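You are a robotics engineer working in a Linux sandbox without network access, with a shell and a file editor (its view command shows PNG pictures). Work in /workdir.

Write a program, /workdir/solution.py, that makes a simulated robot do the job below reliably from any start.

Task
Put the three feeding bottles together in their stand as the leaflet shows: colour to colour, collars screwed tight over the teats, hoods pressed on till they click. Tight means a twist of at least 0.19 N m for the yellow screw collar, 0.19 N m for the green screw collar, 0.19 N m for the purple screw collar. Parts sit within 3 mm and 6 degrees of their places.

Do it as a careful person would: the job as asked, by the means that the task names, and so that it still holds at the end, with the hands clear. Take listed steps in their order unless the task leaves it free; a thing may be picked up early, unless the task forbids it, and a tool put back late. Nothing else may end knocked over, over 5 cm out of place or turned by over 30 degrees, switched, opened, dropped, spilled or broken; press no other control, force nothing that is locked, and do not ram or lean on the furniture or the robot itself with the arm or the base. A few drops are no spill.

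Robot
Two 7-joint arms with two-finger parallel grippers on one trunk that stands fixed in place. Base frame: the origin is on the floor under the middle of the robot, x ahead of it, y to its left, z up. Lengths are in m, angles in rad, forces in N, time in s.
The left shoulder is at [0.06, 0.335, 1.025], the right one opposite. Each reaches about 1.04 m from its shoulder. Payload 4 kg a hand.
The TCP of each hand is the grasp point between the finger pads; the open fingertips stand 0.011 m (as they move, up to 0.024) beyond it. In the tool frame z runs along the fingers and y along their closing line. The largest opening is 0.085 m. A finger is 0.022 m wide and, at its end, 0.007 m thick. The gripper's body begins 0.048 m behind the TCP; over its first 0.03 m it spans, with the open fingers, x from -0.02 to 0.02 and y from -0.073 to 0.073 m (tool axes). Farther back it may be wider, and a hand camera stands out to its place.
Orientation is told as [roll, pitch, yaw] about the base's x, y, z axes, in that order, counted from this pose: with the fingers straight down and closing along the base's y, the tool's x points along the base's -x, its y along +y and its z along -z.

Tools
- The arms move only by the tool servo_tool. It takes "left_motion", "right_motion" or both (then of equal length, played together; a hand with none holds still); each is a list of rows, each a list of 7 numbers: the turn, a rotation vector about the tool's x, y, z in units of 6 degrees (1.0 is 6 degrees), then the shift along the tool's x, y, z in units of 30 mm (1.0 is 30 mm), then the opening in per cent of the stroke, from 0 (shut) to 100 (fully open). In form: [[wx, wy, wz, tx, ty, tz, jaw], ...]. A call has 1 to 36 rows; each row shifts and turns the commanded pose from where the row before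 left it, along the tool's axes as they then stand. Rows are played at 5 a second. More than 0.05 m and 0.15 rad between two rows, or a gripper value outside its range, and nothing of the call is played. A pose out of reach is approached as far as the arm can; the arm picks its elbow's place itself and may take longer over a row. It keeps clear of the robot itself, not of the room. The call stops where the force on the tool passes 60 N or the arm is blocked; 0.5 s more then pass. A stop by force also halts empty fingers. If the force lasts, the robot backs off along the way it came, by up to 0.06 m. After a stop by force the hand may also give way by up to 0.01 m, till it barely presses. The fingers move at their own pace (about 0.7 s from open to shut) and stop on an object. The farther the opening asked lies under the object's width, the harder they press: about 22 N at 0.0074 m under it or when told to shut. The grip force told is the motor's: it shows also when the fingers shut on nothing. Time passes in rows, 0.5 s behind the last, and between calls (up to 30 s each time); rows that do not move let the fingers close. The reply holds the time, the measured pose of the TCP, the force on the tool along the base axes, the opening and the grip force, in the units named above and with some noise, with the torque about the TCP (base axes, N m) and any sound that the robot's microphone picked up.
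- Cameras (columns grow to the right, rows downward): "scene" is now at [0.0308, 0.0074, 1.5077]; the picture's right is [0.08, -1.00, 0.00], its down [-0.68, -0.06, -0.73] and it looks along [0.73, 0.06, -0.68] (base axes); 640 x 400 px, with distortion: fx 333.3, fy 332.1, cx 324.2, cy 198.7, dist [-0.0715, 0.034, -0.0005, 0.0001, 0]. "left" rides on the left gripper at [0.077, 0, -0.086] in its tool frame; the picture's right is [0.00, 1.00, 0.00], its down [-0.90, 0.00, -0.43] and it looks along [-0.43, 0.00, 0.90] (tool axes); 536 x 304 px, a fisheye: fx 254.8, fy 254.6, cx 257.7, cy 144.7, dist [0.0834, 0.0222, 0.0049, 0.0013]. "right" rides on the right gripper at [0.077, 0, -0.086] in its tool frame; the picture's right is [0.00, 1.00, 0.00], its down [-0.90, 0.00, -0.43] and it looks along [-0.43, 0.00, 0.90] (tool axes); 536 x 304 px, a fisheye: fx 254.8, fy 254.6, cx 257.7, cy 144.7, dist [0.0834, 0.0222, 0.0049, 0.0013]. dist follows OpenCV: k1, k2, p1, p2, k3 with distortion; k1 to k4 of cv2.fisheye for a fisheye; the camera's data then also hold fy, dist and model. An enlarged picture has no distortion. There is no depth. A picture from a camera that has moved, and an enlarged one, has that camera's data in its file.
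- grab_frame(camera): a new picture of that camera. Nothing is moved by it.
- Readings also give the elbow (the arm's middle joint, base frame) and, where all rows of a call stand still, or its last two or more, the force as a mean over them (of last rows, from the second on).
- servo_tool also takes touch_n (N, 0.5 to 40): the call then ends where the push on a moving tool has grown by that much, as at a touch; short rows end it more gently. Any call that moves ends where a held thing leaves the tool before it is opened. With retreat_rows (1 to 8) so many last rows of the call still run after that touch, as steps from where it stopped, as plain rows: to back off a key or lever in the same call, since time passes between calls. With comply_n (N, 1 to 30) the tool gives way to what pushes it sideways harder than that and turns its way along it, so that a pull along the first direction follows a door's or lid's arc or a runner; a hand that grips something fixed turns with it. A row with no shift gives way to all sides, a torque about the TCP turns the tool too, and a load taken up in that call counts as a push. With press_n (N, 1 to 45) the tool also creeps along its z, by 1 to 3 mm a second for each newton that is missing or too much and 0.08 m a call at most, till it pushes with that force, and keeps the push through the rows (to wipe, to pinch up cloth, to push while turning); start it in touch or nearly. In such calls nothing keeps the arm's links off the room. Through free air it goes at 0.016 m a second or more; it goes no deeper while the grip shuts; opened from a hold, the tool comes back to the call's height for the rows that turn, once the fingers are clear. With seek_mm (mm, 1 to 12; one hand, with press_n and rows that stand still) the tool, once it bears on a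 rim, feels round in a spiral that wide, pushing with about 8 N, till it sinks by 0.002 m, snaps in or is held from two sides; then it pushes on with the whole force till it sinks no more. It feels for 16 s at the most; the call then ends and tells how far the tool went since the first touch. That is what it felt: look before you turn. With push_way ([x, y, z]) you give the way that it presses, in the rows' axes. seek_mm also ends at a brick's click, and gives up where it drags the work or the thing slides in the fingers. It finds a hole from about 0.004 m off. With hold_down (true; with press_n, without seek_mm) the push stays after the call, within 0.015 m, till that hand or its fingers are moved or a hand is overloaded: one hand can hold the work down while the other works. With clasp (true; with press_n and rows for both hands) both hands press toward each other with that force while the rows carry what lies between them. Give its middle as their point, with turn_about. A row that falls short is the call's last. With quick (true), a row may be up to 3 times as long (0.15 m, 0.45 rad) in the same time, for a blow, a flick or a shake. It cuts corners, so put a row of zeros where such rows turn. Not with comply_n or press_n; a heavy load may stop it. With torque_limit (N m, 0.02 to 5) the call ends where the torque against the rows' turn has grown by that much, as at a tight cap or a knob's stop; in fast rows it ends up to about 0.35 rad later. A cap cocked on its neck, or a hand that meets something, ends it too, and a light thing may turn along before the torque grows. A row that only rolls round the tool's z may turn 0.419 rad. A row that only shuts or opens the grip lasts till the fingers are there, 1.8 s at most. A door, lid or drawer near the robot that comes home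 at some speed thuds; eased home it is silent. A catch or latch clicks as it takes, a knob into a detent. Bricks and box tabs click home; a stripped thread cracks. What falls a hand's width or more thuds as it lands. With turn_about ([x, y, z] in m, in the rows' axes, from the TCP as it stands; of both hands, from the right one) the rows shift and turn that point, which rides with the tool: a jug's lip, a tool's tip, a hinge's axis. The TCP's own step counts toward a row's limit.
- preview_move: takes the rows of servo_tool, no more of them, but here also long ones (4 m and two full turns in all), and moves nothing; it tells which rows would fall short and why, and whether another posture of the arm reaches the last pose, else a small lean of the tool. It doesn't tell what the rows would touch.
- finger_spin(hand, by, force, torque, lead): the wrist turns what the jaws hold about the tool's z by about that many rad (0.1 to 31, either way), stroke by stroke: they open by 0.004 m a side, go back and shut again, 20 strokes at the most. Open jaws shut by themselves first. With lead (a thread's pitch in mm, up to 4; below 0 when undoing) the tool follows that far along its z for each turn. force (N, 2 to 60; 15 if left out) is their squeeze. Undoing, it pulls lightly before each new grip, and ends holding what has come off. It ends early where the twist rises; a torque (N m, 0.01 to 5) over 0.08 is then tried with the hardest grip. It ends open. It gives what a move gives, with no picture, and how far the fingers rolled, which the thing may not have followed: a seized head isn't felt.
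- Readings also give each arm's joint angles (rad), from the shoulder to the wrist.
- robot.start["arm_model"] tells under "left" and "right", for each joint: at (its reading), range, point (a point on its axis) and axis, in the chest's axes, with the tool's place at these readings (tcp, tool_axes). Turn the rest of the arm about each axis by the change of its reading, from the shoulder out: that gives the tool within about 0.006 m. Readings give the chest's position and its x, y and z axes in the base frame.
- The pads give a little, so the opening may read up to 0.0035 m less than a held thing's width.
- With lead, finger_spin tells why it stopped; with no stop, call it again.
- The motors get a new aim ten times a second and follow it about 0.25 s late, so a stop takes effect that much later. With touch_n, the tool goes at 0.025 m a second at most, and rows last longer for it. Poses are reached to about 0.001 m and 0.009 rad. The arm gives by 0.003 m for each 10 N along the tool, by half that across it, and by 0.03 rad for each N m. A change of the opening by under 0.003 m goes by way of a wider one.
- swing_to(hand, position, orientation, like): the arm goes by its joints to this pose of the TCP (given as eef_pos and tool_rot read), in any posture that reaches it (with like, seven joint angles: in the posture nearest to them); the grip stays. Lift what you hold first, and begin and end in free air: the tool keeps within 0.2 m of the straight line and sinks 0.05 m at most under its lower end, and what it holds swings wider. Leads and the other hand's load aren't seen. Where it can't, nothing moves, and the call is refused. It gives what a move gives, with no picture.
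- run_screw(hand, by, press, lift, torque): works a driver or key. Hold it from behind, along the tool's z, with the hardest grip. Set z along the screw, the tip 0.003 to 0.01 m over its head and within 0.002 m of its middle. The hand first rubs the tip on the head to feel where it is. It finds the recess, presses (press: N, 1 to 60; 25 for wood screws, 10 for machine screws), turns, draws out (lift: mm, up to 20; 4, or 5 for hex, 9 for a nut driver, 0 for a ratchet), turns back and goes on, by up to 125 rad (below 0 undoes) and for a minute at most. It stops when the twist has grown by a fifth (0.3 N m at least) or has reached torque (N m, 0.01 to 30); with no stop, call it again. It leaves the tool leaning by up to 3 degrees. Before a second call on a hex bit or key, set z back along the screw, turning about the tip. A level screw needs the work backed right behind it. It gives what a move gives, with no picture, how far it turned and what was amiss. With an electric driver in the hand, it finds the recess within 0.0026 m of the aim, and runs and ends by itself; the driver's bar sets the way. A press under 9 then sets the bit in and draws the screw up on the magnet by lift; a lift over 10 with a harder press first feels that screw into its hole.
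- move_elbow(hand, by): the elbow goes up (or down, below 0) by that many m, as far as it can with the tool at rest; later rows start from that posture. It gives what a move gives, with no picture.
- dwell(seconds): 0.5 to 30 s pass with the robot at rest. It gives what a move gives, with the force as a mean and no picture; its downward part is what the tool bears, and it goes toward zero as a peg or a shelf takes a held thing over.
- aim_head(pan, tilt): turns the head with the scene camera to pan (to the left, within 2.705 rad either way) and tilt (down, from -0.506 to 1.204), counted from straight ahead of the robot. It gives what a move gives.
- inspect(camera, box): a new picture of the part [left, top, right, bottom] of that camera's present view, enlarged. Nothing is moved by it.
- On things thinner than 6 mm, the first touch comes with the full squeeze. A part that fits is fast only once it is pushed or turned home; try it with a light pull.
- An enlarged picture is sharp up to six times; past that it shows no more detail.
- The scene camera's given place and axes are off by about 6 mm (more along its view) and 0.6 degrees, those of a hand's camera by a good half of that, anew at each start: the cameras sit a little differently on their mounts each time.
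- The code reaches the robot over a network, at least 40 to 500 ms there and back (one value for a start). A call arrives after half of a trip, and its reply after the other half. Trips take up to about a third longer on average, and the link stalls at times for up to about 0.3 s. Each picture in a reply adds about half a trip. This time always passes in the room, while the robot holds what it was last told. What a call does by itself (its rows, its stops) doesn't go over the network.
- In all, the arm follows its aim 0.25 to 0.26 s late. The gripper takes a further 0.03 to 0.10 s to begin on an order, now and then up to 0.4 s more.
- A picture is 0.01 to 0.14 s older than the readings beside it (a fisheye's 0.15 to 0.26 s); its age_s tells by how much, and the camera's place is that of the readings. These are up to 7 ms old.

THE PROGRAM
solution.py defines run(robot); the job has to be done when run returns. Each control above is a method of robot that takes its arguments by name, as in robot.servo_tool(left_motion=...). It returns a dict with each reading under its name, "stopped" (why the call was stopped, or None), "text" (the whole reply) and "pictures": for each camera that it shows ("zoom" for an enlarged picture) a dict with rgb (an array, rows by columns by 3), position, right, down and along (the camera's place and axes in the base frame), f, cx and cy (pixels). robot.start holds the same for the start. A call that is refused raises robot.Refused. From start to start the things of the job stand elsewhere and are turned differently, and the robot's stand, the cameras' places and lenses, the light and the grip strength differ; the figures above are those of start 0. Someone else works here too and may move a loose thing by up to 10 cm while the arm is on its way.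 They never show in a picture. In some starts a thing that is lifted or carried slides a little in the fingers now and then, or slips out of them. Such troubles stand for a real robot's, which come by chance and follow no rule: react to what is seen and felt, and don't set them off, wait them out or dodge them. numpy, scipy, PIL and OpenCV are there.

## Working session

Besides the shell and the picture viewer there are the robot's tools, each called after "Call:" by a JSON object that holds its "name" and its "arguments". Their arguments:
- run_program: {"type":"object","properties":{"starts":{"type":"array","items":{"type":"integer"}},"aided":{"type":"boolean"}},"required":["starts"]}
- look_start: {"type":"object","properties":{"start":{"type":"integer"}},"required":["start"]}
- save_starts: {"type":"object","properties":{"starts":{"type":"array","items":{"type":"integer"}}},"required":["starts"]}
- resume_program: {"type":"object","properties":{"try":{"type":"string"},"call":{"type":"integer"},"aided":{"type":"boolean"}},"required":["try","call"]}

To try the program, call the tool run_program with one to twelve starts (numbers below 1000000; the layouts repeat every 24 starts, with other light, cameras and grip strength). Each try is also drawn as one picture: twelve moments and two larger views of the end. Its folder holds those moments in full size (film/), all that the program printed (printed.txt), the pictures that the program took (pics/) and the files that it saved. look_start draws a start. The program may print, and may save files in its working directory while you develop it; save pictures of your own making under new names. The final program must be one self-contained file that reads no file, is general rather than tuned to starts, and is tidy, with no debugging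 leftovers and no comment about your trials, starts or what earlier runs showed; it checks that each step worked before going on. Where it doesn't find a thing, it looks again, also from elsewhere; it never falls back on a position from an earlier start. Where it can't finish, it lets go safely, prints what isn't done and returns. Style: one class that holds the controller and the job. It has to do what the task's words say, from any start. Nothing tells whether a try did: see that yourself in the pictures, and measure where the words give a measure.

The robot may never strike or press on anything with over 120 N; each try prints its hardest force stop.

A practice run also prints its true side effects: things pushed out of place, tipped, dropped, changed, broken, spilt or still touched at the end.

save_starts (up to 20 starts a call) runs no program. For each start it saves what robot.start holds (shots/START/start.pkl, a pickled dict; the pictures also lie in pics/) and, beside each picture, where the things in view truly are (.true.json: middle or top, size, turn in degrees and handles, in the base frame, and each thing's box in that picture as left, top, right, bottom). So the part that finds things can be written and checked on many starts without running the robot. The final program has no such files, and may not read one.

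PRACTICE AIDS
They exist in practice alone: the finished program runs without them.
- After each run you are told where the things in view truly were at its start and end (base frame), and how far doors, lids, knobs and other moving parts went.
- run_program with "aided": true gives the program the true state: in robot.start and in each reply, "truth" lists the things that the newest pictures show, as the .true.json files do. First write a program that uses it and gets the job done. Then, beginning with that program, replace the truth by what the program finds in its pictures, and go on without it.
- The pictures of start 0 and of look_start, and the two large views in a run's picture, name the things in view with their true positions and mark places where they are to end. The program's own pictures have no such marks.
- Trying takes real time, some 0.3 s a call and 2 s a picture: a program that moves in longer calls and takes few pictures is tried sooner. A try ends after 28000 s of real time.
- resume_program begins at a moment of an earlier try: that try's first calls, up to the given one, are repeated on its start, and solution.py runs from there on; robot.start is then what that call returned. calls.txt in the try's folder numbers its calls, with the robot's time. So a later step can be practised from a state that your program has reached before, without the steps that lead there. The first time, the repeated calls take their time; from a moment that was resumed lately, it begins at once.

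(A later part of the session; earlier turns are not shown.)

```bash
cd /workdir && cat src/d_see.py
```

```text
    # ---------------------------------------------------------------- pictures

    def picture(self, hand, centre=None, radius=0.0):
        """A picture from the hand's camera: the whole view, or enlarged round a ball in the room."""
        tcp, tool = self.frame(hand)
        if centre is None:
            lens = self.robot.grab_frame(camera=hand)["pictures"][hand]
        else:
            whole = self.robot.start["pictures"][hand]
            seen = ((centre - tcp) @ tool - CAMERA) @ CAMERA_AXES
            half = max(whole["f"] * np.arcsin(min(radius / np.linalg.norm(seen), 0.6)), 30)
            size, margin = np.array(whole["rgb"].shape[1::-1]), np.array([half, min(half, 100)])
            spot = np.clip(fisheye(seen, whole), margin, size - margin)
            box = [*np.maximum(spot - half, 0), *np.minimum(spot + half, size)]
            lens = self.robot.inspect(camera=hand, box=[int(edge) for edge in box])["pictures"]["zoom"]
        turn = Rotation.from_matrix(np.array([lens["right"], lens["down"], lens["along"]]).T)
        return SimpleNamespace(hand=hand, lens=lens, whole=centre is None, turn=turn, tcp=tcp, tool=tool, edges=None,
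                               opening=self.state[hand + "_opening"], rgb=np.float32(lens["rgb"] / self.white[hand]))

    def eye(self, view):
        return view.lens["position"] + view.turn.apply(self.mount[view.hand][:3])

    def eye_axes(self, view):
        return (view.turn * Rotation.from_rotvec(self.mount[view.hand][3:])).as_matrix()

    def project(self, view, points):
        lens, seen = view.lens, (points - self.eye(view)) @ self.eye_axes(view)
        if view.whole:
            return fisheye(seen, lens)
        return seen[..., :2] / np.maximum(seen[..., 2:], 1e-6) * lens["f"] + [lens["cx"], lens["cy"]]

    def behind_fingers(self, view, points):
        start, end = (points - view.tcp) @ view.tool, (self.eye(view) - view.tcp) @ view.tool
        rays = start[:, None] + (end - start)[:, None] * np.arange(0, 0.9, 0.02)[:, None]
        return np.any([((rays > low - 0.0005) & (rays < high + 0.0005)).all(-1).any(-1)
                       for low, high in hand_boxes(view.opening)[:9]], 0)

    def match(self, view, thing, free, rounds=MATCH_ROUNDS):
        """Moves a round thing, in the ways that are free, until its edges lie on the picture's.

        Returns the moved thing, with a score between 0 and 1 for how well they do.
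        """
        if view.edges is None:
            view.edges = edge_field(view.rgb)
        eye, pivot, random = self.eye(view), middle(thing), np.random.default_rng(0)
        scale = view.lens["f"] / np.linalg.norm(pivot - eye)
        in_ring = thing.kind == "bottle" and any(apart(thing.foot, ring) < 0.015 for ring in self.rings.values())
        floor = self.table + RING_HEIGHT if in_ring else 0.0

        def motion(guesses):
            turn = Rotation.from_rotvec(guesses @ free[:, 3:]).as_matrix()
            return pivot + guesses @ free[:, :3] - turn @ pivot, turn

        def pixels(guesses):
            shift, turn = motion(guesses)
            return self.project(view, shift[:, None] + points @ np.swapaxes(turn, 1, 2))

        def scores(guesses):
            return dot(look_up(field, pixels(guesses)), doubled).mean(1)

        def merits(guesses):
            fit = scores(guesses)
            return fit / max(fit.max(), 1e-3) - 0.004 * dot(guesses, guesses)

        guesses = np.zeros((1, len(free)))
        for blur, keep, brood in rounds:
            shift, turn = motion(guesses[0])
            points, directions = outline(thing.kind, shift + turn @ thing.foot, turn @ thing.axis, eye)
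            seen = np.flatnonzero((points[:, 2] > floor) & ~self.behind_fingers(view, points))[::1 + (blur > 0.0005)]
            if len(seen) < 15:
                return altered(thing, score=0.0)
            along = unit(self.project(view, points + 1e-4 * directions) - self.project(view, points))[seen]
            doubled = np.column_stack([along[:, 1] ** 2 - along[:, 0] ** 2, -2 * along[:, 0] * along[:, 1]])
            points, field = (points[seen] - shift) @ turn, cv2.GaussianBlur(view.edges, (0, 0), blur * scale)
            # A step's size is such that it moves the edges by about their blur.
            moves = dot(pixels(guesses[0] + 0.1 * np.eye(len(free))) - pixels(guesses[:1]), along[:, ::-1] * [1, -1])
            stiffness = moves @ moves.T / len(points) / (0.1 * scale * blur) ** 2 + np.eye(len(free))
            step = np.linalg.cholesky(np.linalg.inv(stiffness))
            if len(guesses) < keep:
                scattered = random.normal(0, 1.3, (120 * keep, len(free)))
                for guess in scattered[np.argsort(-merits(scattered))[:400]]:
                    if len(guesses) < keep and dot((guesses - guess) @ stiffness, guesses - guess).min() > 1.5:
                        guesses = np.vstack([guesses, guess])
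            for size in (0.7, 0.4):
                young = guesses[:, None] + random.normal(0, size, (len(guesses), brood, len(free))) @ step.T
                young[:, 0] = guesses
                merit = merits(young.reshape(-1, len(free))).reshape(len(guesses), brood)
                guesses = young[np.arange(len(young)), merit.argmax(1)][np.argsort(-merit.max(1))[:keep]]
        shift, turn = motion(guesses[0])
        return altered(thing, foot=shift + turn @ thing.foot, axis=turn @ thing.axis, score=scores(guesses[:1])[0])

    def has_colour(self, view, part):
        """Whether the picture shows the part's own colour where the part is taken to be."""
        radius, height = PARTS[part.kind].patch
        sight = self.eye(view) - part.foot
        toward = unit(sight - (sight @ part.axis) * part.axis)
        arc = np.outer(np.cos(np.linspace(-1, 1, 21)), toward) + np.outer(np.sin(np.linspace(-1, 1, 21)),
                                                                          np.cross(part.axis, toward))
        rgb = look_up(view.rgb, self.project(view, part.foot + height * part.axis + radius * arc))
        strength, off = np.median(chroma(rgb, part.colour), 1)
        self.note(f"colour {part.kind} {part.colour} strength {strength:.2f} off {off / max(strength, .01):.2f}")
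        if part.colour is None:
            return 0.12 < strength < 0.6 and abs(off) < 0.3 * strength
        return (strength > (0.18 if part.kind == "bottle" else 0.25)
                and abs(off) < (0.16 if part.colour == "yellow" else 0.35) * strength)

    def map_of(self, view, height, spacing):
        """A grid of points at that height over the counter, and their colours in the picture."""
        x, y = np.meshgrid(np.arange(0.30, 1.0, spacing), np.arange(-0.66, 0.90, spacing), indexing="ij")
        points = np.stack([x, y, self.table + height + 0 * x], -1)
        return points, look_up(view.rgb, self.project(view, points), np.nan)

    def balance(self, hand):
        """Takes the counter's colour as this camera's white."""
        rgb = self.map_of(self.picture(hand), 0.0, 0.01)[1][14:54].reshape(-1, 3)
        rgb = rgb[np.isfinite(rgb[:, 0])]
        self.white[hand] = self.white[hand] * np.median(rgb[rgb.sum(1) > np.median(rgb.sum(1))], 0)

    # ------------------------------------------------------------------- stand

    def spot_stand(self, view):
        """Looks in a whole view for a row of three rings in the three colours; tells whether it is there."""
        spacing = 0.0025
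        points, rgb = self.map_of(view, RING_HEIGHT, spacing)
        radii = np.hypot(*np.mgrid[-20:21, -20:21]) * spacing
        bands = [(radii >= inner) & (radii <= outer) for inner, outer in ((0.030, 0.037), (0, 0.024), (0.042, 0.048))]
        kernel = sum(sign * band / band.sum() for sign, band in zip((1, -1, -1), bands))
        maps = [cv2.dilate(cv2.filter2D(np.clip(tint(rgb, colour), 0, 0.25), -1, kernel), np.ones((3, 3)))
                for colour in COLOURS]
        cells, headings = np.argwhere(maps[1] >= 0.5 * maps[1].max())[:2000], np.arange(0, 360, 2) * DEG
        ahead = level(headings)[:, :2] * RING_SPACING / spacing
        rings = np.array([look_up(ring, (cells[:, None] + side * ahead)[..., ::-1]) for ring, side in zip(maps, (-1, 0, 1))])
        merit = rings.min(0) + 0.1 * rings.sum(0)
        if not merit.size or merit.max() < 0.08:
            return False
        i, k = np.unravel_index(merit.argmax(), merit.shape)
        self.rings = dict(zip(COLOURS, stand_rings(*points[tuple(cells[i])], headings[k])))
        return True

    def match_ring(self, view, colour, within):
        ring = SimpleNamespace(kind="ring", foot=self.rings[colour], axis=UP)
        return self.match(view, ring, freedom(np.diag([within, within, 0.003])))

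    def calibration_poses(self, hand):
        """Poses from which the camera sees the stand from several sides and in several parts of its view."""
        stand, poses = self.rings[COLOURS[1]], []
        turn, lean = np.array(list(product(np.arange(-20, 21, 10), np.arange(-16, 21, 4)))).T
        for bear, tip, back, aside in ((-70, 28, 12, 0.04), (-20, 42, 12, -0.06), (10, 12, 22, 0.06), (70, 28, 12, -0.04)):
            heading = bearing(hand, stand) + (bear + turn) * DEG
            tool = axes(heading, (tip + lean) * DEG)
            sight = tool @ [-np.sin(back * DEG), 0, np.cos(back * DEG)]
            tcp = stand + aside * tool[..., 1] - tool @ CAMERA
            tcp += sight * ((self.table + TRAVEL_HEIGHT - tcp[:, 2]) / sight[:, 2])[:, None]
            options = np.column_stack([tcp, heading, (tip + lean) * DEG])
            cost = strain(hand, options) + (turn / 15) ** 2 + (lean / 8) ** 2
            cost += self.overhang(placed(hand_points(STROKE)[::3], options))
            if cost.min() < 40:
                poses.append(options[cost.argmin()])
        return poses

    def sight_rings(self, hand):
        """Pictures of the stand from several sides, each with the pixels of the rings' centres."""
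        sightings = []
        for pose in self.calibration_poses(hand):
            self.travel(hand, pose, rest=4)
            view = self.picture(hand, self.rings[COLOURS[1]], 0.14)
            rings = [self.match_ring(view, colour, 0.005) for colour in COLOURS]
            sightings += [(view, k, self.project(view, ring.foot)) for k, ring in enumerate(rings) if ring.score > GOOD_MATCH]
            self.note(f"rings {[round(float(ring.score), 2) for ring in rings]}")
        return sightings

    def calibrate(self, hand, sightings, doubt):
        """Finds how the camera sits on the hand and where the stand is; returns the counter's height."""
        row = self.rings[COLOURS[-1]] - self.rings[COLOURS[0]]
        start = np.r_[np.zeros(6), self.rings[COLOURS[1]][:2], self.table + RING_HEIGHT, np.arctan2(row[1], row[0])]
        doubts = np.r_[[0.003] * 3, [0.008] * 3, 1, 1, doubt, 1]

        def misses(guess):
            self.mount[hand], rings = guess[:6], stand_rings(*guess[6:])
            return np.concatenate([(self.project(view, rings[k]) - pixel) / 0.15 for view, k, pixel in sightings]
                                  + [(guess - start) / doubts])

        best = least_squares(misses, start, loss="soft_l1", x_scale=1e-3).x
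        self.note(f"calibrated {hand} {best * 1e3} median miss {np.median(np.abs(misses(best))):.2f}")
        self.require(np.median(np.abs(misses(best))) < 5, f"the {hand} camera's pictures of the stand do not agree")
        self.rings = dict(zip(COLOURS, stand_rings(*best[6:])))
        return best[8] - RING_HEIGHT

    def find_stand(self, hand):
        """Looks for the stand from one place after another; what is fitted has gone along with it."""
        for pose in self.survey_poses(hand) + self.survey_poses(hand, again=True):
            self.travel(hand, pose, rest=2)
            if not self.fitted:
                self.balance(hand)
            if self.spot_stand(self.picture(hand)):
                for (_, colour), part in self.fitted.items():
                    part.foot[:2] = self.rings[colour][:2]
                return
        raise RuntimeError("the stand is nowhere to be seen")

    # ------------------------------------------------------------------- parts

    def missing(self):
        """The kinds and colours of the parts whose place is not known."""
        wanted = [(kind, None if kind == "teat" else colour) for kind in KINDS for colour in COLOURS]
        for part in self.parts:
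            wanted.remove((part.kind, part.colour))
        return wanted

    def candidates(self, view, kind, colour):
        """Spots at which the whole view has a patch of colour like such a part's, standing or else dropped."""
        (radius, height), girth, spacing = PARTS[kind].patch, PARTS[kind].bulk[0][0], 0.003
        points, rgb = self.map_of(view, height + TRAY_FLOOR / 2, spacing)
        like = np.clip(tint(rgb, colour) / {"bottle": 0.1, "teat": 0.2}.get(kind, 0.3), 0, 1)
        toward = np.float32(unit((self.eye(view) - points)[..., 1::-1]))
        cells = np.float32(np.moveaxis(np.indices(like.shape)[::-1], 0, -1))

        def around(radius, arc):
            turns = [np.float32([[np.cos(a), np.sin(a)], [-np.sin(a), np.cos(a)]]) for a in np.linspace(-arc, arc, 9)]
            return np.mean([look_up(like, cells + toward @ turn * (radius / spacing)) for turn in turns], 0)

        near = apart(points, self.eye(view)) < 0.3
        if kind == "bottle":
            # The band of a standing bottle shows on its near side only.
            spots = peaks(points, near * (around(radius, 1.0) - around(girth + 0.01, 1.0) - around(radius / 2, 2.8)), 0.2)
        else:
            spots = peaks(points, near * (around(radius, 2.8) - around(girth + 0.01, 2.8)), 0.42)
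        if self.calibrated:
            out = np.hypot(*np.mgrid[-15:16, -15:16]) * spacing - girth
            inside, outside = out < 0.001, (out > 0.005) & (out < 0.014)
            blobs = near * cv2.filter2D(like, -1, inside / inside.sum() - outside / outside.sum())
            spots += [spot for spot in peaks(points, blobs, 0.13 if kind == "bottle" else 0.3)
                      if all(apart(spot, other) > 0.006 for other in spots)]
        return spots

    def is_explained(self, view, spot, finds):
        """Whether the line of sight to the spot goes through a ring, a part that is known or one of the finds."""
        known = [(part.foot + PARTS[part.kind].patch[1] * part.axis, PARTS[part.kind].bulk[0][0] + 0.004)
                 for part in self.parts + finds] + [(ring, 0.042) for ring in self.rings.values()]
        sight = unit(spot - self.eye(view))
        return any(np.linalg.norm(np.cross(centre - spot, sight)) < radius for centre, radius in known)

    def recognise(self, hand, kind, colour, spot, floor, hints=()):
        """Looks closely at a spot; returns the part of this colour that rests there on the floor, if any, in a list.

        Once the job has begun, a part may have been dropped, so every attitude is tried.
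        """
        view = self.picture(hand, spot, 0.6 * tallness(kind) + 0.04)
        rivals = ("collar", "hood") if kind in ("collar", "hood") else (kind,)
        sight = unit(spot - self.eye(view))

        def guess(kind, axis):
            foot = spot - PARTS[kind].patch[1] * axis
            foot += sight * (floor + underside(kind, axis) - foot[2]) / sight[2]
            return SimpleNamespace(kind=kind, colour=colour, foot=foot, axis=axis, level=False, rims=[])

        def tumble(part, shift, turn, rounds):
            free = freedom([*shift * square_to(sight), 0.008 * sight], turn * square_to(part.axis))
            return self.match(view, part, free, rounds)

        found = [self.match(view, guess(rival, UP), freedom(np.diag([0.006, 0.006, 0.002]))) for rival in rivals]
        if self.calibrated:
            rough = [tumble(guess(rival, axis), 0.006, 10 * DEG, ROUGH_ROUNDS)
                     for rival in rivals for axis in attitudes(rival)]
            rough.sort(key=lambda part: -part.score)
            found += [tumble(part, 0.002, 5 * DEG, MATCH_ROUNDS[1:]) for part in rough[:4]]
            found += [tumble(part, 0.004, 5 * DEG, MATCH_ROUNDS) for part in hints]
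        part = max(found, key=lambda part: part.score)
        self.note(f"recognise {kind} {colour} {spot} -> {part.kind} {part.foot} tilt {tilt(part) / DEG:.0f} score {part.score:.2f}")
        least = FAIR_MATCH if part.kind == "bottle" and has_fallen(part) else GOOD_MATCH
        if part.score < least or not self.has_colour(view, part):
            return []
        part.foot[2] = max(part.foot[2], self.table + underside(part.kind, part.axis))
        return [part]

    def scan(self, hand):
        """Looks for the missing parts in the hand's view."""
        view, finds = self.picture(hand), []
        for kind, colour in dict.fromkeys(self.missing()):
            for spot in self.candidates(view, kind, colour):
                if not self.is_explained(view, spot, finds):
                    finds += self.recognise(hand, kind, colour, spot, self.table + TRAY_FLOOR / 2)
        self.confirm(hand, finds)

    def scan_stand(self, hand):
        """Looks for the missing parts in the stand's places, into which one may have dropped."""
        finds = []
        for place, (kind, colour) in product(COLOURS, dict.fromkeys(self.missing())):
            top = self.stack(place)[-1] if self.stack(place) else None
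            floor = self.table + HOLE_FLOOR + (PARTS[KINDS[min(KINDS.index(top.kind) + 1, 3)]].seat if top else 0)
            finds += self.recognise(hand, kind, colour, at_height(self.rings[place], floor + PARTS[kind].patch[1]), floor)
        self.confirm(hand, finds)

    def confirm(self, hand, finds):
        """Notes the finds, best first; once the job has begun, only those that show from another side as well."""
        tcp, tool = self.frame(hand)
        for find in sorted(finds, key=lambda part: -part.score):
            if not self.calibrated:
                self.enter(find)
            elif self.missing() and not self.is_known(find):
                self.look_over(hand, middle(find), (18, 34), 0, unlike=tcp + tool @ CAMERA)
                spot, floor = find.foot + PARTS[find.kind].patch[1] * find.axis, find.foot[2] - underside(find.kind, find.axis)
                for part in self.recognise(hand, find.kind, find.colour, spot, floor, [find]):
                    if np.linalg.norm(middle(part) - middle(find)) < 0.018:
                        self.enter(part)

    def is_known(self, part):
        return any(other.kind == part.kind and np.linalg.norm(middle(part) - middle(other)) < 0.02 for other in self.parts)

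    def enter(self, part):
        """Notes a part that was found; if that makes one too many, a loose one like it has been moved there."""
        if self.is_known(part):
            return
        if (part.kind, part.colour) not in self.missing():
            alike = [other for other in self.loose([part.kind]) if other.colour == part.colour]
            if not alike or not self.calibrated:
                return
            self.forget(min(alike, key=lambda other: apart(other.foot, part.foot)))
        self.note(f"FOUND {named(part)} score {part.score:.2f}", part)
        self.parts.append(part)

    def forget(self, part):
        self.parts = [other for other in self.parts if other is not part]
        self.fitted = {place: other for place, other in self.fitted.items() if other is not part}
        self.last_seen, self.searches = part.foot.copy(), 0

    def survey_poses(self, hand, again=False):
        """Poses from which the camera sees this hand's side of the counter, or sees it in another way."""
        views = {"left": [(0.53, 0.04, 0, 34), (0.50, 0.22, 0, 14), (0.59, 0.40, 0, 30), (0.45, 0.56, 10, 20)],
                 "right": [(0.52, 0.02, 0, 34), (0.50, -0.17, 0, 16), (0.59, -0.36, 0, 30)]}[hand]
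        if again:
            views = [(x, SIDE[hand] * y, SIDE[hand] * heading, lean) for x, y, heading, lean in (
                (0.62, 0.14, -20, 36), (0.40, 0.08, -25, 25), (0.64, 0.30, 0, 40), (0.42, 0.36, 0, 22), (0.55, 0.50, 10, 36))]
        return [np.array([x, y, self.table + PARK_HEIGHT, heading * DEG, lean * DEG]) for x, y, heading, lean in views]

    def sweep(self, hand, poses):
        for pose in poses:
            if self.missing():
                self.travel(hand, pose, rest=2)
                self.scan(hand)

    def sight_clutter(self, hand):
        """Points on the other things at this hand's end of the counter, found by how they shift between pictures."""
        pose, views = np.array([0.56, SIDE[hand] * 0.45, self.table + PARK_HEIGHT, SIDE[hand] * 45 * DEG, 55 * DEG]), []
        for shift in ([0, 0, 0.03], [0, 0, 0], [-0.02, SIDE[hand] * 0.02, 0]):
            self.travel(hand, pose + [*shift, 0, 0], rest=3)
            views.append(self.picture(hand))
        greys = [cv2.cvtColor(view.lens["rgb"], cv2.COLOR_RGB2GRAY) for view in views]
        corners = cv2.goodFeaturesToTrack(greys[1], 1000, 0.02, 5)
        rays = fisheye_rays(corners[:, 0], views[1].lens) @ self.eye_axes(views[1]).T
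        points = self.eye(views[1]) + rays[:, None] / np.linspace(7, 0.7, 400)[:, None]
        tracks = {k: cv2.calcOpticalFlowPyrLK(greys[1], greys[k], corners, None, winSize=(15, 15))[0] for k in (0, 2)}
        miss = np.max([apart(self.project(views[k], points), track) for k, track in tracks.items()], 0)
        points = points[np.arange(len(points)), miss.argmin(1)][miss.min(1) < 1]
        return points[(points[:, 2] > self.table + 0.05) & (self.clearance(points[:, None], self.obstacles()) > 0.025)]

    def survey(self):
        """Finds the stand, sets both cameras right by it, and finds the counter's height, the parts and the clutter."""
        sightings, heights = {}, []
        for hand in HANDS[::-1]:
            self.find_stand(hand)
            sightings[hand] = self.sight_rings(hand)
            self.require(len(sightings[hand]) >= 6, f"the {hand} camera does not see the stand well enough")
            heights.append(self.calibrate(hand, sightings[hand], 0.02))
            self.table = np.mean(heights)
            for each in sightings:
                self.calibrate(each, sightings[each], 1e-5)
            self.sweep(hand, self.survey_poses(hand))
        for hand in HANDS:
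            self.sweep(hand, self.survey_poses(hand, again=True))
        points = np.concatenate([self.sight_clutter(hand) for hand in HANDS])
        # A thing may reach higher than what shows of it.
        self.clutter = KDTree(np.concatenate([points, points + 0.03 * UP]))
        self.calibrated = True

    def look_over(self, hand, point, slants, turn, unlike=None):
        like = np.array([0, 0, 0, bearing(hand, point) + turn, 20 * DEG])
        self.travel(hand, self.plan_view(hand, point, PARK_HEIGHT - 0.04, slants, (15, 30), like, unlike), rest=3)

    def search(self):
        """Looks for the missing parts: first where one was last seen, then in the stand and all over the counter."""
        self.jaw = {hand: STROKE for hand in HANDS}
        last = self.rings[COLOURS[1]] if self.last_seen is None else at_height(self.last_seen, self.table)
        hand = min(HANDS, key=lambda hand: (hand in self.parked) * 0.2 - SIDE[hand] * last[1])
        for slants, turn in (((18, 30), 0), ((0, 15), 1), ((18, 34), -1)):
            if self.missing():
                self.look_over(hand, last, slants, turn)
                self.scan(hand)
        if self.missing():
            self.look_over(hand, self.rings[COLOURS[1]], (18, 30), self.searches % 3 - 1)
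            self.scan_stand(hand)
        for again, hand in product((False, True), HANDS):
            self.sweep(hand, self.survey_poses(hand, again))
        self.last_seen, self.searches = None, self.searches + 1

    def locate(self, hand, part):
        """Measures where exactly a part is that should be about where it was; tells whether it is there."""
        view = self.picture(hand, middle(part), tallness(part.kind) / 2 + 0.035)
        turns = 5 * DEG * square_to(part.axis) if tilt(part) > 0.01 else ()
        found = self.match(view, part, freedom(np.diag([0.004, 0.004, 0.0003 if part.level else 0.002]), turns))
        if not part.level and not has_fallen(found):
            found = self.settle(view, found)
        self.note(f"LOCATE {named(part)} moved {(found.foot - part.foot) * 1e3} tilt {tilt(found) / DEG:.1f} level {found.level} score {found.score:.2f}", found)
        if found.score < np.interp(apart(found.foot, part.foot), [0.001, 0.006], [POOR_MATCH, GOOD_MATCH]):
            return False
        part.foot = at_height(found.foot, part.foot[2]) if part.level else found.foot
        part.axis, part.level = found.axis, found.level
        return True

    def settle(self, view, part):
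        """The part standing on the counter or on a tray's floor, whichever fits the picture, or else as it is."""
        trials = [self.match(view, altered(part, foot=at_height(part.foot, self.table + floor), axis=UP, level=True),
                             freedom(np.diag([0.002, 0.002, 0])[:2]), MATCH_ROUNDS[2:]) for floor in (0, TRAY_FLOOR)]
        best = max(trials, key=lambda trial: trial.score)
        self.note(f"settle z {part.foot[2] - self.table:.4f} scores {part.score:.2f} {trials[0].score:.2f} {trials[1].score:.2f}")
        return best if best.score > 0.85 * part.score else part

    def is_seated(self, hand, part, seat):
        """Whether the picture shows the part upright on its seat; notes where it is in any case."""
        view = self.picture(hand, middle(part), tallness(part.kind) / 2 + 0.035)
        upright = altered(part, foot=at_height(part.foot, seat[2]), axis=UP)
        seated = self.match(view, upright, freedom(np.diag([0.003, 0.003, 0.0004])))
        askew = self.match(view, upright, freedom(np.diag([0.003, 0.003, 0.003]), 5 * DEG * np.eye(3)[:2]))
        wrong = askew.score > 1.2 * seated.score and (askew.foot[2] > seat[2] + 0.0018 or tilt(askew) > 4 * DEG)
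        found = askew if wrong else seated
        self.note(f"SEATED {named(part)} {not wrong} off {(seated.foot - seat) * 1e3} score {seated.score:.2f}; askew {(askew.foot - seat) * 1e3} tilt {tilt(askew) / DEG:.1f} score {askew.score:.2f}", found)
        if found.score > POOR_MATCH:
            part.foot, part.axis, part.level = found.foot if wrong else at_height(found.foot, seat[2]), found.axis, not wrong
        return not wrong and found.score > FAIR_MATCH and apart(found.foot, seat) < 0.005

    def locate_ring(self, hand, colour):
        ring = self.match_ring(self.picture(hand, self.rings[colour], 0.07), colour, 0.004)
        self.note(f"RING {colour} {ring.foot} moved {(ring.foot - self.rings[colour]) * 1e3} score {ring.score:.2f}")
        if ring.score > FAIR_MATCH:
            self.rings[colour] = at_height(ring.foot, self.table + RING_HEIGHT)
        return ring.score > FAIR_MATCH

    def held_part(self):
        """The held part where it is now."""
        tcp, tool = self.frame(self.held.hand)
        return altered(self.held.part, foot=tcp + tool @ self.held.foot, axis=tool @ self.held.axis)

    def check_grip(self, standing=False):
        """Measures how the held part sits in the fingers: while it still stands, or else if it has slid in them."""
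        held, part = self.held, self.held_part()
        view = self.picture(held.hand, middle(part), tallness(part.kind) / 2 + 0.03)
        ahead, across, along = view.tool.T
        sight = UP if standing else unit(middle(part) - self.eye(view))
        aside = np.array([across, np.cross(across, sight)])
        still = self.match(view, part, freedom(0.0015 * aside if standing else [*0.0005 * aside, 0.0008 * sight]))
        slid = self.match(view, part, freedom([0.004 * ahead, 0.0006 * across, 0.004 * along],
                                              [5 * DEG * across, 3 * DEG * np.cross(across, part.axis)]))
        found = slid if slid.score > 1.15 * still.score else still
        moved = found.score > FAIR_MATCH and (standing or found is slid or np.linalg.norm(aside @ (still.foot - part.foot)) > 0.0007)
        self.note(f"GRIP {part.kind} {'FIRST ' if standing else 'SLID ' * int(moved)}still {(still.foot - part.foot) @ view.tool * 1e3} {still.score:.2f} slid {(slid.foot - part.foot) @ view.tool * 1e3} turned {np.cross(part.axis, slid.axis) @ view.tool / DEG} {slid.score:.2f}", found if moved else part)
        if moved:
            held.foot, held.axis = (found.foot - view.tcp) @ view.tool, found.axis @ view.tool
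        if moved and standing:
            self.midway[held.hand].append(held.foot[1])
```

```bash
cd /workdir && cat dev/real.py dev/spy.py dev/x1.py dev/L.py dev/sub.py dev/pics.py; ls runs | tail -30
```

```text
HALF = {'bottle': .054, 'teat': .0221, 'collar': .0105, 'hood': .023}
def kind_of(n): return 'teat' if 'wide teat' in n else 'collar' if 'screw collar' in n else 'hood' if 'bottle hood' in n else 'bottle' if 'feeding bottle' in n and n.split()[0] in COLOURS else None
class Noted(BottleJob):
    def note(self, text, found=None):
        if found is not None and self.robot.truth:
            ts = [t for t in self.robot.truth if kind_of(t['name']) == found.kind and (found.kind == 'teat' or t['name'].split()[0] == found.colour)]
            t = min(ts, key=lambda t: np.linalg.norm(t['centre'] - middle(found)), default=None)
            text += ' | no truth' if t is None else f" | ERR {((found.foot + found.axis * HALF[found.kind] - t['centre']) * 1e3).round(1)} tilt {t.get('tilt')}"
        if found is not None:
            self.robot.tf.write(_json.dumps({'n': -self.robot.n, 'tag': dict(what=text.split()[0], kind=found.kind, colour=found.colour, foot=found.foot, axis=found.axis, mount=self.mount, white=self.white, table=self.table, rings=self.rings)}, default=lambda o: np.asarray(o).tolist()) + '\n'); self.robot.tf.flush()
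        log('NOTE', re.sub(r'(\d\.\d)\d{2,3}(?=[ \]])', r'\1', text) if text.split()[0] in ('LOCATE', 'GRIP', 'SEATED', 'INSERT', 'RING') else text)
import re
def run(robot):
    job = Noted(Spy(robot))
    try: MAIN(job)
    except Exception: print(_tb.format_exc()[-900:])
    print('clock', job.state['clock'], 'troubles', job.troubles)
def MAIN(job): job.run()
import pickle as _pickle
def _attempt(self, action, _old=BottleJob.attempt):
    ok = _old(self, action)
    if not ok: _pickle.dump({k: v for k, v in vars(self).items() if k not in ('robot', 'state')} | {'read': {k: v for k, v in self.state.items() if k != 'pictures'}}, open(f'state{self.robot.n}.pkl', 'wb'))
    return ok
Noted.attempt = _attempt

# ---------------------------------------------------------------- development only
import json as _json, time as _time, builtins as _builtins, traceback as _tb
np.set_printoptions(precision=4, suppress=True, linewidth=220)
_LOG = open('log.txt', 'w')
def log(*a): _builtins.print(*a, file=_LOG, flush=True)
def print(*a):
    _builtins.print(*a); log('PRINT', *a)
class Spy:
    """Logs every call; keeps the truth of each picture."""
    def __init__(s, robot):
        s.robot = robot; s.start = robot.start; s.Refused = robot.Refused; s.n = 0; s.truth = []; s.all = {}
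        s.t0 = _time.time(); s.tf = open('truth.jsonl', 'w'); s.last = robot.start; s.keep(robot.start)
    def keep(s, r):
        tr = r.get('truth')
        if tr:
            if isinstance(tr, dict): tr = tr.get('things', tr)
            s.truth = tr
        if r.get('pictures'):
            s.tf.write(_json.dumps({'n': s.n, 'truth': tr or [], 'read': {k: v for k, v in s.last.items() if k.startswith(('left_', 'right_', 'clock'))}}, default=lambda o: np.asarray(o).tolist()) + '\n'); s.tf.flush()
    def __getattr__(s, name):
        f = getattr(s.robot, name)
        def call(**k):
            s.n += 1
            try: r = f(**k)
            except s.robot.Refused as e:
                log(f'#{s.n} {name} REFUSED {e}'); s.n -= 1; raise
            if 'left_eef_pos' in r: s.last = r
            s.keep(r)
            hands = [h for h in ('left', 'right') if h + '_motion' in k or k.get('hand') == h]
            opt = {a: (np.round(b, 3).tolist() if not isinstance(b, (str, bool)) else b) for a, b in k.items() if 'motion' not in a and a != 'hand'}
            std = ('clock', 'left_', 'right_', 'chest', 'head')
            extra = [l[:150] for l in r['text'].split('\n') if not l.startswith(std) and 'joints allow' not in l and l != r.get('stopped') and l.strip()]
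            if name in ('grab_frame', 'inspect'): log(f'#{s.n} {name} {opt}'); return r
            if name == 'preview_move': log(f'#{s.n} preview {hands} {extra}'); return r
            for h in hands or ['left', 'right']:
                R = Rotation.from_euler('xyz', r[h + '_tool_rot']).as_matrix() @ np.diag([-1., 1, -1])
                hd = np.degrees(np.arctan2(R[0, 1], -R[1, 1])); ln = np.degrees(np.arctan2(R[2, 0], -R[2, 2]))
                log(f"#{s.n} [{r['clock']:.1f}|{_time.time()-s.t0:.0f}] {name[:5]} {h[0]} n={len(k.get(h+'_motion', []))}", r[h + '_eef_pos'], f"h{hd:.1f} l{ln:.1f} r{np.degrees(R[2,1]):.1f}", 'F', r[h + '_contact_force'], 'T', r[h + '_torque'], 'o', r[h + '_opening'], 'g', r[h + '_gripper_force'], 'q', np.round(r[h + '_joint angles'], 2).tolist(), opt or '', (r['stopped'] or '')[:90], extra or '')
            return r
        return call
def MAIN(job):
    job.get_ready(); job.sight_clutter=lambda hand: np.zeros((1,3)); job.survey()
    part=next(p for p in job.parts if named(p)=='green collar'); h='left'; goal=job.seat('collar','green')
    plan=job.plan_carry(part,goal,[],[h]); job.withdraw=lambda *a: None
    def planner():
        p=job.plan_carry(part,goal,[],[h]); p.pick=grasp_poses(part.foot,PARTS['collar'].pads,.056,-50*DEG,24*DEG); return p
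    job.pick(h,part,planner().pick,planner)
    o='right'; job.jaw[o]=0
    p=np.array([0.492,-0.185,0.904+0.024+.008,80*DEG,30*DEG])
    job.go(o, job.hub(o), raised(o,p,1.12)); job.lower(o, lifted(p,0.01)); job.shift(o,-0.025*UP,step=0.002,touch_n=3); job.picture(o)
    for _ in range(3): job.shift(o,-0.004*UP,rest=2)
    for _ in range(14):
        job.shift(h, 0.003*UP, rest=3); log('other F', job.state['right_contact_force'], job.state['right_eef_pos'])
        if job.state['left_contact_force'][2] < -34 or job.state['right_contact_force'][2] > 48: break
    job.picture(h)
    if job.state['left_contact_force'][2] < -10:
        base=job.pose(h)
        for d in (2,4,6,8,4,0,-2,-4,-6,-8,-4,0):
            job.play(h,[np.r_[job.pose(h)[:3],base[3]+d*DEG,job.pose(h)[4]]],rest=2); log('other F', job.state['right_contact_force'], job.state['right_eef_pos'])
        job.picture(h)
import sys,re,glob
"""L.py run [from to] : compact log"""
run=sys.argv[1]; a,b=(int(sys.argv[2]),int(sys.argv[3])) if len(sys.argv)>3 else (0,10**9); opts=sys.argv[4] if len(sys.argv)>4 else ''
n=0
for l in open(f'/workdir/runs/{run}/log.txt'):
    m=re.match(r'#(\d+)',l); n=int(m[1]) if m else n
    if not a<=n<=b: continue
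    if 'q' not in opts: l=re.sub(r' q \[[^\]]*\]','',l)
    if 't' not in opts: l=re.sub(r' T \[[^\]]*\]','',l)
    if 'f' not in opts: l=re.sub(r' F \[[^\]]*\]','',l)
    l=l.replace(', ',' ').replace('servo ','').replace("'",''); l=re.sub(r'(?<![0-9])0\.','.',l); l=re.sub(r'\|\d+\]',']',l); l=re.sub(r' +',' ',l)
    print(l.rstrip()[:260])
def sub(f,a,b):
    f='/workdir/'+f; s=open(f).read(); assert s.count(a)==1,(f,s.count(a),a); open(f,'w').write(s.replace(a,b))
def between(f,a,b,new):
    f='/workdir/'+f; s=open(f).read(); i=s.index(a); k=s.index(b,i) if b else len(s); open(f,'w').write(s[:i]+new+s[k:])
"""pics.py run n1 n2 ... : montage of the pictures taken at these logged call numbers (a-b for ranges)"""
import sys,glob,re,os; sys.path.insert(0,'/workdir')
from mont import mont
def files(run):
    d=f'/workdir/runs/{run}'
    fs=[f for f in sorted(glob.glob(d+'/pics/*.png'),key=lambda f:int(os.path.basename(f).split('_')[0])) if not os.path.basename(f).startswith('000')]
    ns=[int(m) for m in re.findall(r'#(\d+) (?:grab_frame|inspect) \{',open(d+'/log.txt').read())]
    return dict(zip(ns,fs))
if __name__=='__main__':
    out=[];lab=[]
    for a in sys.argv[3:]:
        if 'start' in a: F=files(a); run=a; continue
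        lo,hi=map(int,(a.split('-')*2)[:2])
        for n in F:
            if lo<=n<=hi: out.append(F[n]); lab.append(f'{run} #{n}')
    mont(out,'/workdir/view/b.png',int(sys.argv[1]),float(sys.argv[2]),lab)
028_start24
028_start30
028_start36
028_start8
029_start10
029_start11
029_start18
029_start19
029_start2
029_start22
029_start36
029_start8
030_start11
030_start19
030_start2
030_start28
030_start31
030_start32
030_start34
030_start36
030_start37
030_start42
030_start46
030_start48
031_start31
032_start2
033_start2
033_start26
034_start2
034_start26
```

```bash
cd /workdir && grep -n "PRINT" runs/030_start42/log.txt | head -4; grep -n "PICK" runs/030_start42/log.txt | sed -n 7,12p | cut -c1-220; echo; grep -n "PRINT" runs/030_start46/log.txt | head -14; echo; grep -n "pop" runs/030_start31/log.txt | cut -c1-80
```

```text
510:PRINT Trouble: a finger came down on something beside the green collar.
528:PRINT Trouble: a finger came down on something beside the green collar.
546:PRINT Trouble: a finger came down on something beside the green collar.
564:PRINT Trouble: a finger came down on something beside the green collar.
426:NOTE PICK yellow collar left cost 0.9 pick [ 0.5413 -0.1942  0.9284 -1.1834  0.3142] put [ 0.559   0.2842  1.0319 -0.1015  0.3142]
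465:NOTE PICK purple collar left cost 0.2 pick [ 0.5123 -0.1007  0.927  -0.7667  0.1047] put [ 0.5515  0.109   1.0305 -0.606   0.1047]
503:NOTE PICK green collar left cost 0.0 pick [ 0.5033 -0.0091  0.926  -0.66    0.    ] put [ 0.559   0.1948  1.0295 -0.6229  0.    ]
521:NOTE PICK green collar left cost 0.2 pick [ 0.5043 -0.009   0.926   0.5629  0.    ] put [ 0.5589  0.1945  1.0295 -0.6236  0.    ]
539:NOTE PICK green collar left cost 12.8 pick [ 0.5038 -0.0052  0.9278 -1.5314  0.2094] put [ 0.5561  0.1967  1.0313 -0.6233  0.2094]
557:NOTE PICK green collar left cost 19.3 pick [ 0.5042 -0.0091  0.926   0.5626  0.    ] put [ 0.5588  0.1946  1.0295 -0.6235  0.    ]

286:PRINT Trouble: the teat slipped out of the fingers.
718:PRINT Trouble: the left hand did not get where it was sent.
787:PRINT Trouble: the green hood slipped out of the fingers.
853:PRINT Trouble: a finger came down on something beside the green hood.
869:PRINT Trouble: a finger came down on something beside the green hood.
885:PRINT Trouble: a finger came down on something beside the green hood.
901:PRINT Trouble: a finger came down on something beside the green hood.
917:PRINT Trouble: a finger came down on something beside the green hood.
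933:PRINT Trouble: a finger came down on something beside the green hood.
948:PRINT Trouble: a finger came down on something beside the green hood.
952:PRINT Not done: green hood.
953:PRINT clock 1495.9 troubles 17

763:#546 [1178.0|1505] servo r n=1 [0.6096, -0.0479, 1.0374] h37.4 l24.7 r0.0 F 
```

```bash
cd /workdir && sed -n 498,512p runs/030_start42/log.txt | sed -E 's/ q \[[^]]*\]//' | cut -c1-230; echo; sed -n 836,870p runs/030_start46/log.txt | sed -E 's/ q \[[^]]*\]//' | cut -c1-230; echo; sed -n 750,772p runs/030_start31/log.txt | sed -E 's/ q \[[^]]*\]//' | cut -c1-290
```

```text
NOTE LOCATE teat moved [0.0 0.1 0.0 ] tilt 0.0 level True score 0.60 | ERR [-0.   0.9  0.2] tilt 0
#330 [644.8|916] servo l n=8 [0.4711, 0.0144, 1.1231] h-37.8 l0.0 r0.2 F [0.5, -0.4, -0.2] T [0.03, 0.0, 0.04] o 0.0678 g 0.0   
#331 inspect {'camera': 'left', 'box': [216, 23, 295, 102]}
NOTE settle z 0.0039 scores 0.55 0.27 0.55
NOTE LOCATE green collar moved [ 0.3  -0.5 -0.5] tilt 0.0 level True score 0.55 | ERR [-0.7 -0.1  0.5] tilt 0
NOTE PICK green collar left cost 0.0 pick [ 0.5033 -0.0091  0.926  -0.66    0.    ] put [ 0.559   0.1948  1.0295 -0.6229  0.    ]
#332 [647.8|922] servo l n=1 [0.5063, -0.0106, 1.12] h-37.9 l-0.3 r0.0 F [0.2, -0.8, 0.2] T [-0.01, -0.01, -0.03] o 0.0678 g 0.0   
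#333 [655.3|925] servo l n=12 [0.5057, -0.0093, 0.9577] h-37.8 l0.3 r-0.3 F [-0.1, -1.1, 0.1] T [-0.01, -0.01, 0.01] o 0.0678 g 0.2 {'touch_n': 4}  
#334 inspect {'camera': 'left', 'box': [182, 93, 338, 249]}
NOTE LOCATE green collar moved [0.5 0.1 0.4] tilt 0.0 level True score 0.50 | ERR [-0.1  0.1  0.9] tilt 0
#335 [657.7|930] servo l n=4 [0.5035, -0.0091, 0.9352] h-37.8 l0.3 r-0.3 F [-0.6, -0.2, -0.2] T [0.01, 0.0, -0.01] o 0.0678 g 0.0 {'touch_n': 4}  
#336 [658.9|931] servo l n=2 [0.5032, -0.0087, 0.9283] h-37.8 l0.4 r-0.4 F [-0.4, 0.3, 3.6] T [0.13, -0.01, 0.01] o 0.0682 g 0.0 {'touch_n': 4}  
PRINT Trouble: a finger came down on something beside the green collar.
#337 [660.3|933] servo l n=4 [0.5036, -0.0085, 0.9577] h-37.8 l0.4 r-0.3 F [0.3, -0.3, -0.9] T [0.04, -0.02, 0.01] o 0.068 g 0.0   
#338 [662.7|935] servo l n=9 [0.5035, -0.008, 1.1179] h-37.8 l0.1 r0.2 F [0.3, 0.3, 0.0] T [0.03, 0.08, 0.02] o 0.068 g 0.0   

#592 [1329.1|1577] servo r n=4 [0.605, 0.0482, 1.0754] h35.3 l18.4 r0.0 F [0.2, 1.2, 0.4] T [-0.02, -0.01, -0.02] o 0.0704 g 0.1   
#593 [1330.2|1577] servo r n=2 [0.6052, 0.0487, 1.1191] h35.3 l18.3 r-0.0 F [0.9, 0.2, -0.1] T [0.0, -0.02, -0.01] o 0.0704 g 0.1   
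#594 [1332.0|1578] servo r n=5 [0.5408, 0.0027, 1.1193] h35.2 l19.7 r0.1 F [0.0, -0.5, 0.2] T [0.01, -0.02, 0.0] o 0.0704 g 0.1   
#595 inspect {'camera': 'right', 'box': [178, 0, 337, 158]}
NOTE SEATED purple hood True off [ 0.0 -0.1  0.4 ] score 0.40; askew [-0.0 -0.2  0.2] tilt 0.5 score 0.41 | ERR [-0.  -0.2  0.6] tilt 0
NOTE FIT green hood left cost inf pick [ 0.8352  0.0178  0.9591 -0.2128  0.6283] put [ 0.6085  0.144   1.0447 -1.2146  0.6283]
NOTE plan left left -22 pick cost 59 total 60
NOTE plan right left -22 pick cost 10 total 12
#596 [1339.2|1586] servo r n=8 [0.7161, -0.1104, 1.1198] h43.1 l40.1 r-0.2 F [-0.5, -0.2, 0.6] T [-0.01, 0.0, -0.01] o 0.0704 g 0.0   
#597 inspect {'camera': 'right', 'box': [214, 49, 300, 135]}
NOTE LOCATE green hood moved [-0.4 -0.4 -3.0] tilt 101.5 level False score 0.41 | ERR [ 0.9  0.6 -3.2] tilt 101
NOTE plan right left -22 pick cost 10 total 12
NOTE PICK green hood right cost 12.3 pick [ 0.8303 -0.0009  0.9312  1.0663  1.117 ] put [ 0.5764 -0.1737  0.9426  0.9973 -0.2793]
#598 [1343.0|1591] servo r n=5 [0.8316, 0.0004, 1.1228] h61.4 l63.8 r0.3 F [-0.9, 0.3, 0.0] T [-0.04, 0.05, -0.04] o 0.0704 g 0.1   
#599 [1349.8|1594] servo r n=11 [0.8314, 0.0007, 0.9848] h61.1 l64.2 r0.1 F [0.0, 0.9, 1.8] T [0.02, -0.06, -0.01] o 0.0704 g 0.2 {'touch_n': 4} stopped in row 11 (right hand): the force on the tool changed by as much as was asked
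#600 inspect {'camera': 'right', 'box': [169, 128, 344, 304]}
NOTE LOCATE green hood moved [-1.0 -0.3  0.0] tilt 101.1 level False score 0.52 | ERR [-0.1  0.2 -2.9] tilt 101
PRINT Trouble: a finger came down on something beside the green hood.
#601 [1351.8|1596] servo r n=4 [0.8316, 0.0002, 1.0145] h61.1 l64.2 r0.1 F [0.2, -0.2, 0.5] T [0.0, -0.04, -0.02] o 0.0704 g 0.1   
#602 [1353.7|1597] servo r n=6 [0.8303, 0.0014, 1.1198] h61.2 l64.1 r0.1 F [0.3, 0.3, -0.1] T [-0.04, 0.04, -0.04] o 0.0704 g 0.1   
NOTE FIT green hood left cost inf pick [ 0.8338  0.0171  0.9561 -0.2142  0.6283] put [ 0.6085  0.144   1.0447 -1.2146  0.6283]
NOTE plan left left -21 pick cost 59 total 60
NOTE plan right left -21 pick cost 10 total 12
#603 [1360.2|1604] servo r n=8 [0.7162, -0.1103, 1.1215] h43.3 l40.2 r-0.1 F [0.2, 0.1, -0.6] T [0.01, 0.02, -0.01] o 0.0704 g 0.1   
#604 inspect {'camera': 'right', 'box': [214, 52, 300, 138]}
NOTE LOCATE green hood moved [ 1.3  0.6 -0.4] tilt 101.5 level False score 0.41 | ERR [ 1.3  0.8 -3.6] tilt 101
NOTE plan right left -21 pick cost 10 total 12
NOTE PICK green hood right cost 12.4 pick [ 0.8307 -0.0007  0.9322  1.0685  1.117 ] put [ 0.5775 -0.1774  0.9426 -0.3989 -0.2793]
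#605 [1364.1|1608] servo r n=4 [0.8298, -0.001, 1.118] h61.3 l63.7 r-0.1 F [-0.6, 0.0, 0.4] T [0.01, 0.03, 0.0] o 0.0704 g 0.1   
#606 [1370.7|1611] servo r n=10 [0.8308, -0.0009, 0.9843] h61.2 l64.4 r0.3 F [-1.3, -0.1, 2.2] T [-0.01, -0.1, 0.0] o 0.0704 g 0.0 {'touch_n': 4}  
#607 inspect {'camera': 'right', 'box': [169, 129, 344, 304]}
NOTE LOCATE green hood moved [-1.2 -0.6  0.8] tilt 101.2 level False score 0.51 | ERR [ 0.   0.2 -2.6] tilt 101
#608 [1372.5|1614] servo r n=6 [0.8309, -0.0012, 0.9842] h61.3 l64.3 r0.4 F [0.9, -0.2, 2.3] T [0.01, -0.09, 0.04] o 0.0704 g 0.6 {'touch_n': 4} stopped in row 2 (right hand): the force on the tool changed by as much as was asked;
PRINT Trouble: a finger came down on something beside the green hood.
#609 [1374.0|1614] servo r n=4 [0.8309, -0.0017, 1.0142] h61.2 l64.2 r0.3 F [0.0, 0.0, 0.4] T [-0.02, 0.0, 0.0] o 0.0704 g 0.1   

#535 [1165.0|1488] servo r n=7 [0.6099, -0.0488, 1.0634] h37.4 l23.9 r-0.1 F [1.0, -0.9, -0.1] T [-0.02, -0.01, 0.0] o 0.0551 g 42.7 {'touch_n': 4}  
#536 inspect {'camera': 'right', 'box': [132, 78, 384, 304]}
NOTE GRIP hood still [ 0.1  0.0 -0.2] 0.42 slid [ 0.2  0.1 -0.2] turned [-0.1  0.2 -0.0] 0.44 | ERR [-0.8 -0.9  0.1] tilt 1
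#537 [1167.0|1491] servo r n=3 [0.6079, -0.0484, 1.0528] h37.4 l23.9 r-0.1 F [-0.6, 0.7, -0.6] T [-0.01, -0.01, 0.04] o 0.0551 g 42.8 {'touch_n': 4}  
#538 [1168.0|1492] servo r n=2 [0.6089, -0.0493, 1.0475] h37.4 l23.9 r-0.1 F [0.5, -0.5, -0.1] T [0.01, 0.02, 0.0] o 0.0551 g 42.5 {'touch_n': 4}  
#539 [1170.6|1495] servo r n=11 [0.6092, -0.0481, 1.0388] h37.4 l23.9 r-0.1 F [0.5, 0.2, 0.3] T [-0.02, 0.03, 0.04] o 0.0551 g 42.6 {'touch_n': 3} stopped in row 10 (right hand): the force on the tool changed by as much as was asked; the 
NOTE INSERT hood gap [0.6 0.6 2.2] force [0.5, 0.2, 0.3]
#540 [1171.6|1497] servo r n=2 [0.6087, -0.0484, 1.0387] h37.4 l24.1 r0.0 F [1.3, 0.4, 1.8] T [0.02, -0.03, 0.0] o 0.0551 g 42.8   
#541 [1172.6|1498] servo r n=2 [0.6087, -0.0484, 1.0386] h37.4 l24.2 r0.0 F [-0.7, 0.6, 4.4] T [0.0, -0.02, -0.03] o 0.0551 g 43.0   
#542 [1173.6|1499] servo r n=2 [0.609, -0.0482, 1.0383] h37.4 l24.3 r-0.0 F [-0.6, -1.1, 7.2] T [0.01, 0.01, 0.0] o 0.0551 g 43.1   
#543 [1174.6|1501] servo r n=2 [0.6091, -0.0479, 1.0379] h37.3 l24.3 r0.1 F [-0.2, -0.6, 8.4] T [-0.02, -0.01, 0.02] o 0.0551 g 43.4   
#544 [1175.6|1502] servo r n=2 [0.6094, -0.0479, 1.0379] h37.3 l24.4 r0.1 F [-1.5, -0.7, 10.0] T [-0.01, 0.03, 0.01] o 0.0551 g 43.0   
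#545 [1176.6|1504] servo r n=2 [0.6093, -0.0481, 1.0376] h37.3 l24.6 r0.1 F [-0.7, -1.3, 11.5] T [0.05, -0.01, 0.0] o 0.0551 g 43.3   ['heard: snap']
#546 [1178.0|1505] servo r n=1 [0.6096, -0.0479, 1.0374] h37.4 l24.7 r0.0 F [-0.5, -0.7, 0.4] T [0.01, 0.06, 0.01] o 0.0707 g 0.1   ['heard: pop']
#547 [1179.4|1506] servo r n=4 [0.6087, -0.0492, 1.057] h37.4 l24.2 r0.0 F [-0.4, -0.3, 0.2] T [-0.03, 0.03, 0.01] o 0.0707 g 0.1   
#548 [1180.7|1506] servo r n=3 [0.6103, -0.0477, 1.1199] h37.4 l24.2 r0.0 F [-0.6, -0.9, -0.9] T [0.01, -0.01, 0.0] o 0.0707 g 0.0   
#549 [1182.6|1507] servo r n=6 [0.5311, -0.1103, 1.1203] h37.8 l29.6 r0.1 F [0.2, -0.6, 0.2] T [-0.04, 0.04, 0.0] o 0.0707 g 0.2   
#550 inspect {'camera': 'right', 'box': [183, 0, 329, 145]}
NOTE SEATED purple hood True off [0.5 0.8 1.1] score 0.42; askew [0.4 0.7 0.8] tilt 1.2 score 0.44 | ERR [-0.7 -0.  -0.5] tilt 0
NOTE FIT yellow hood left cost 0.2 pick [ 0.503   0.0025  0.9283 -0.8194  0.2094] put [ 0.6079  0.1275  1.0442 -0.7129  0.2094]
#551 [1189.3|1514] servo r n=15 [0.3363, -0.6308, 1.2213] h-29.9 l0.1 r-0.3 F [-0.3, 0.1, -0.4] T [0.0, -0.01, 0.02] o 0.0707 g 0.0   
#552 [1193.5|1516] servo l n=17 [0.5565, 0.1702, 1.1192] h-41.0 l10.1 r-0.1 F [-1.0, 0.6, 0.1] T [0.02, -0.02, 0.01] o 0.0703 g 0.0   
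#553 inspect {'camera': 'left', 'box': [198, 6, 313, 121]}
```

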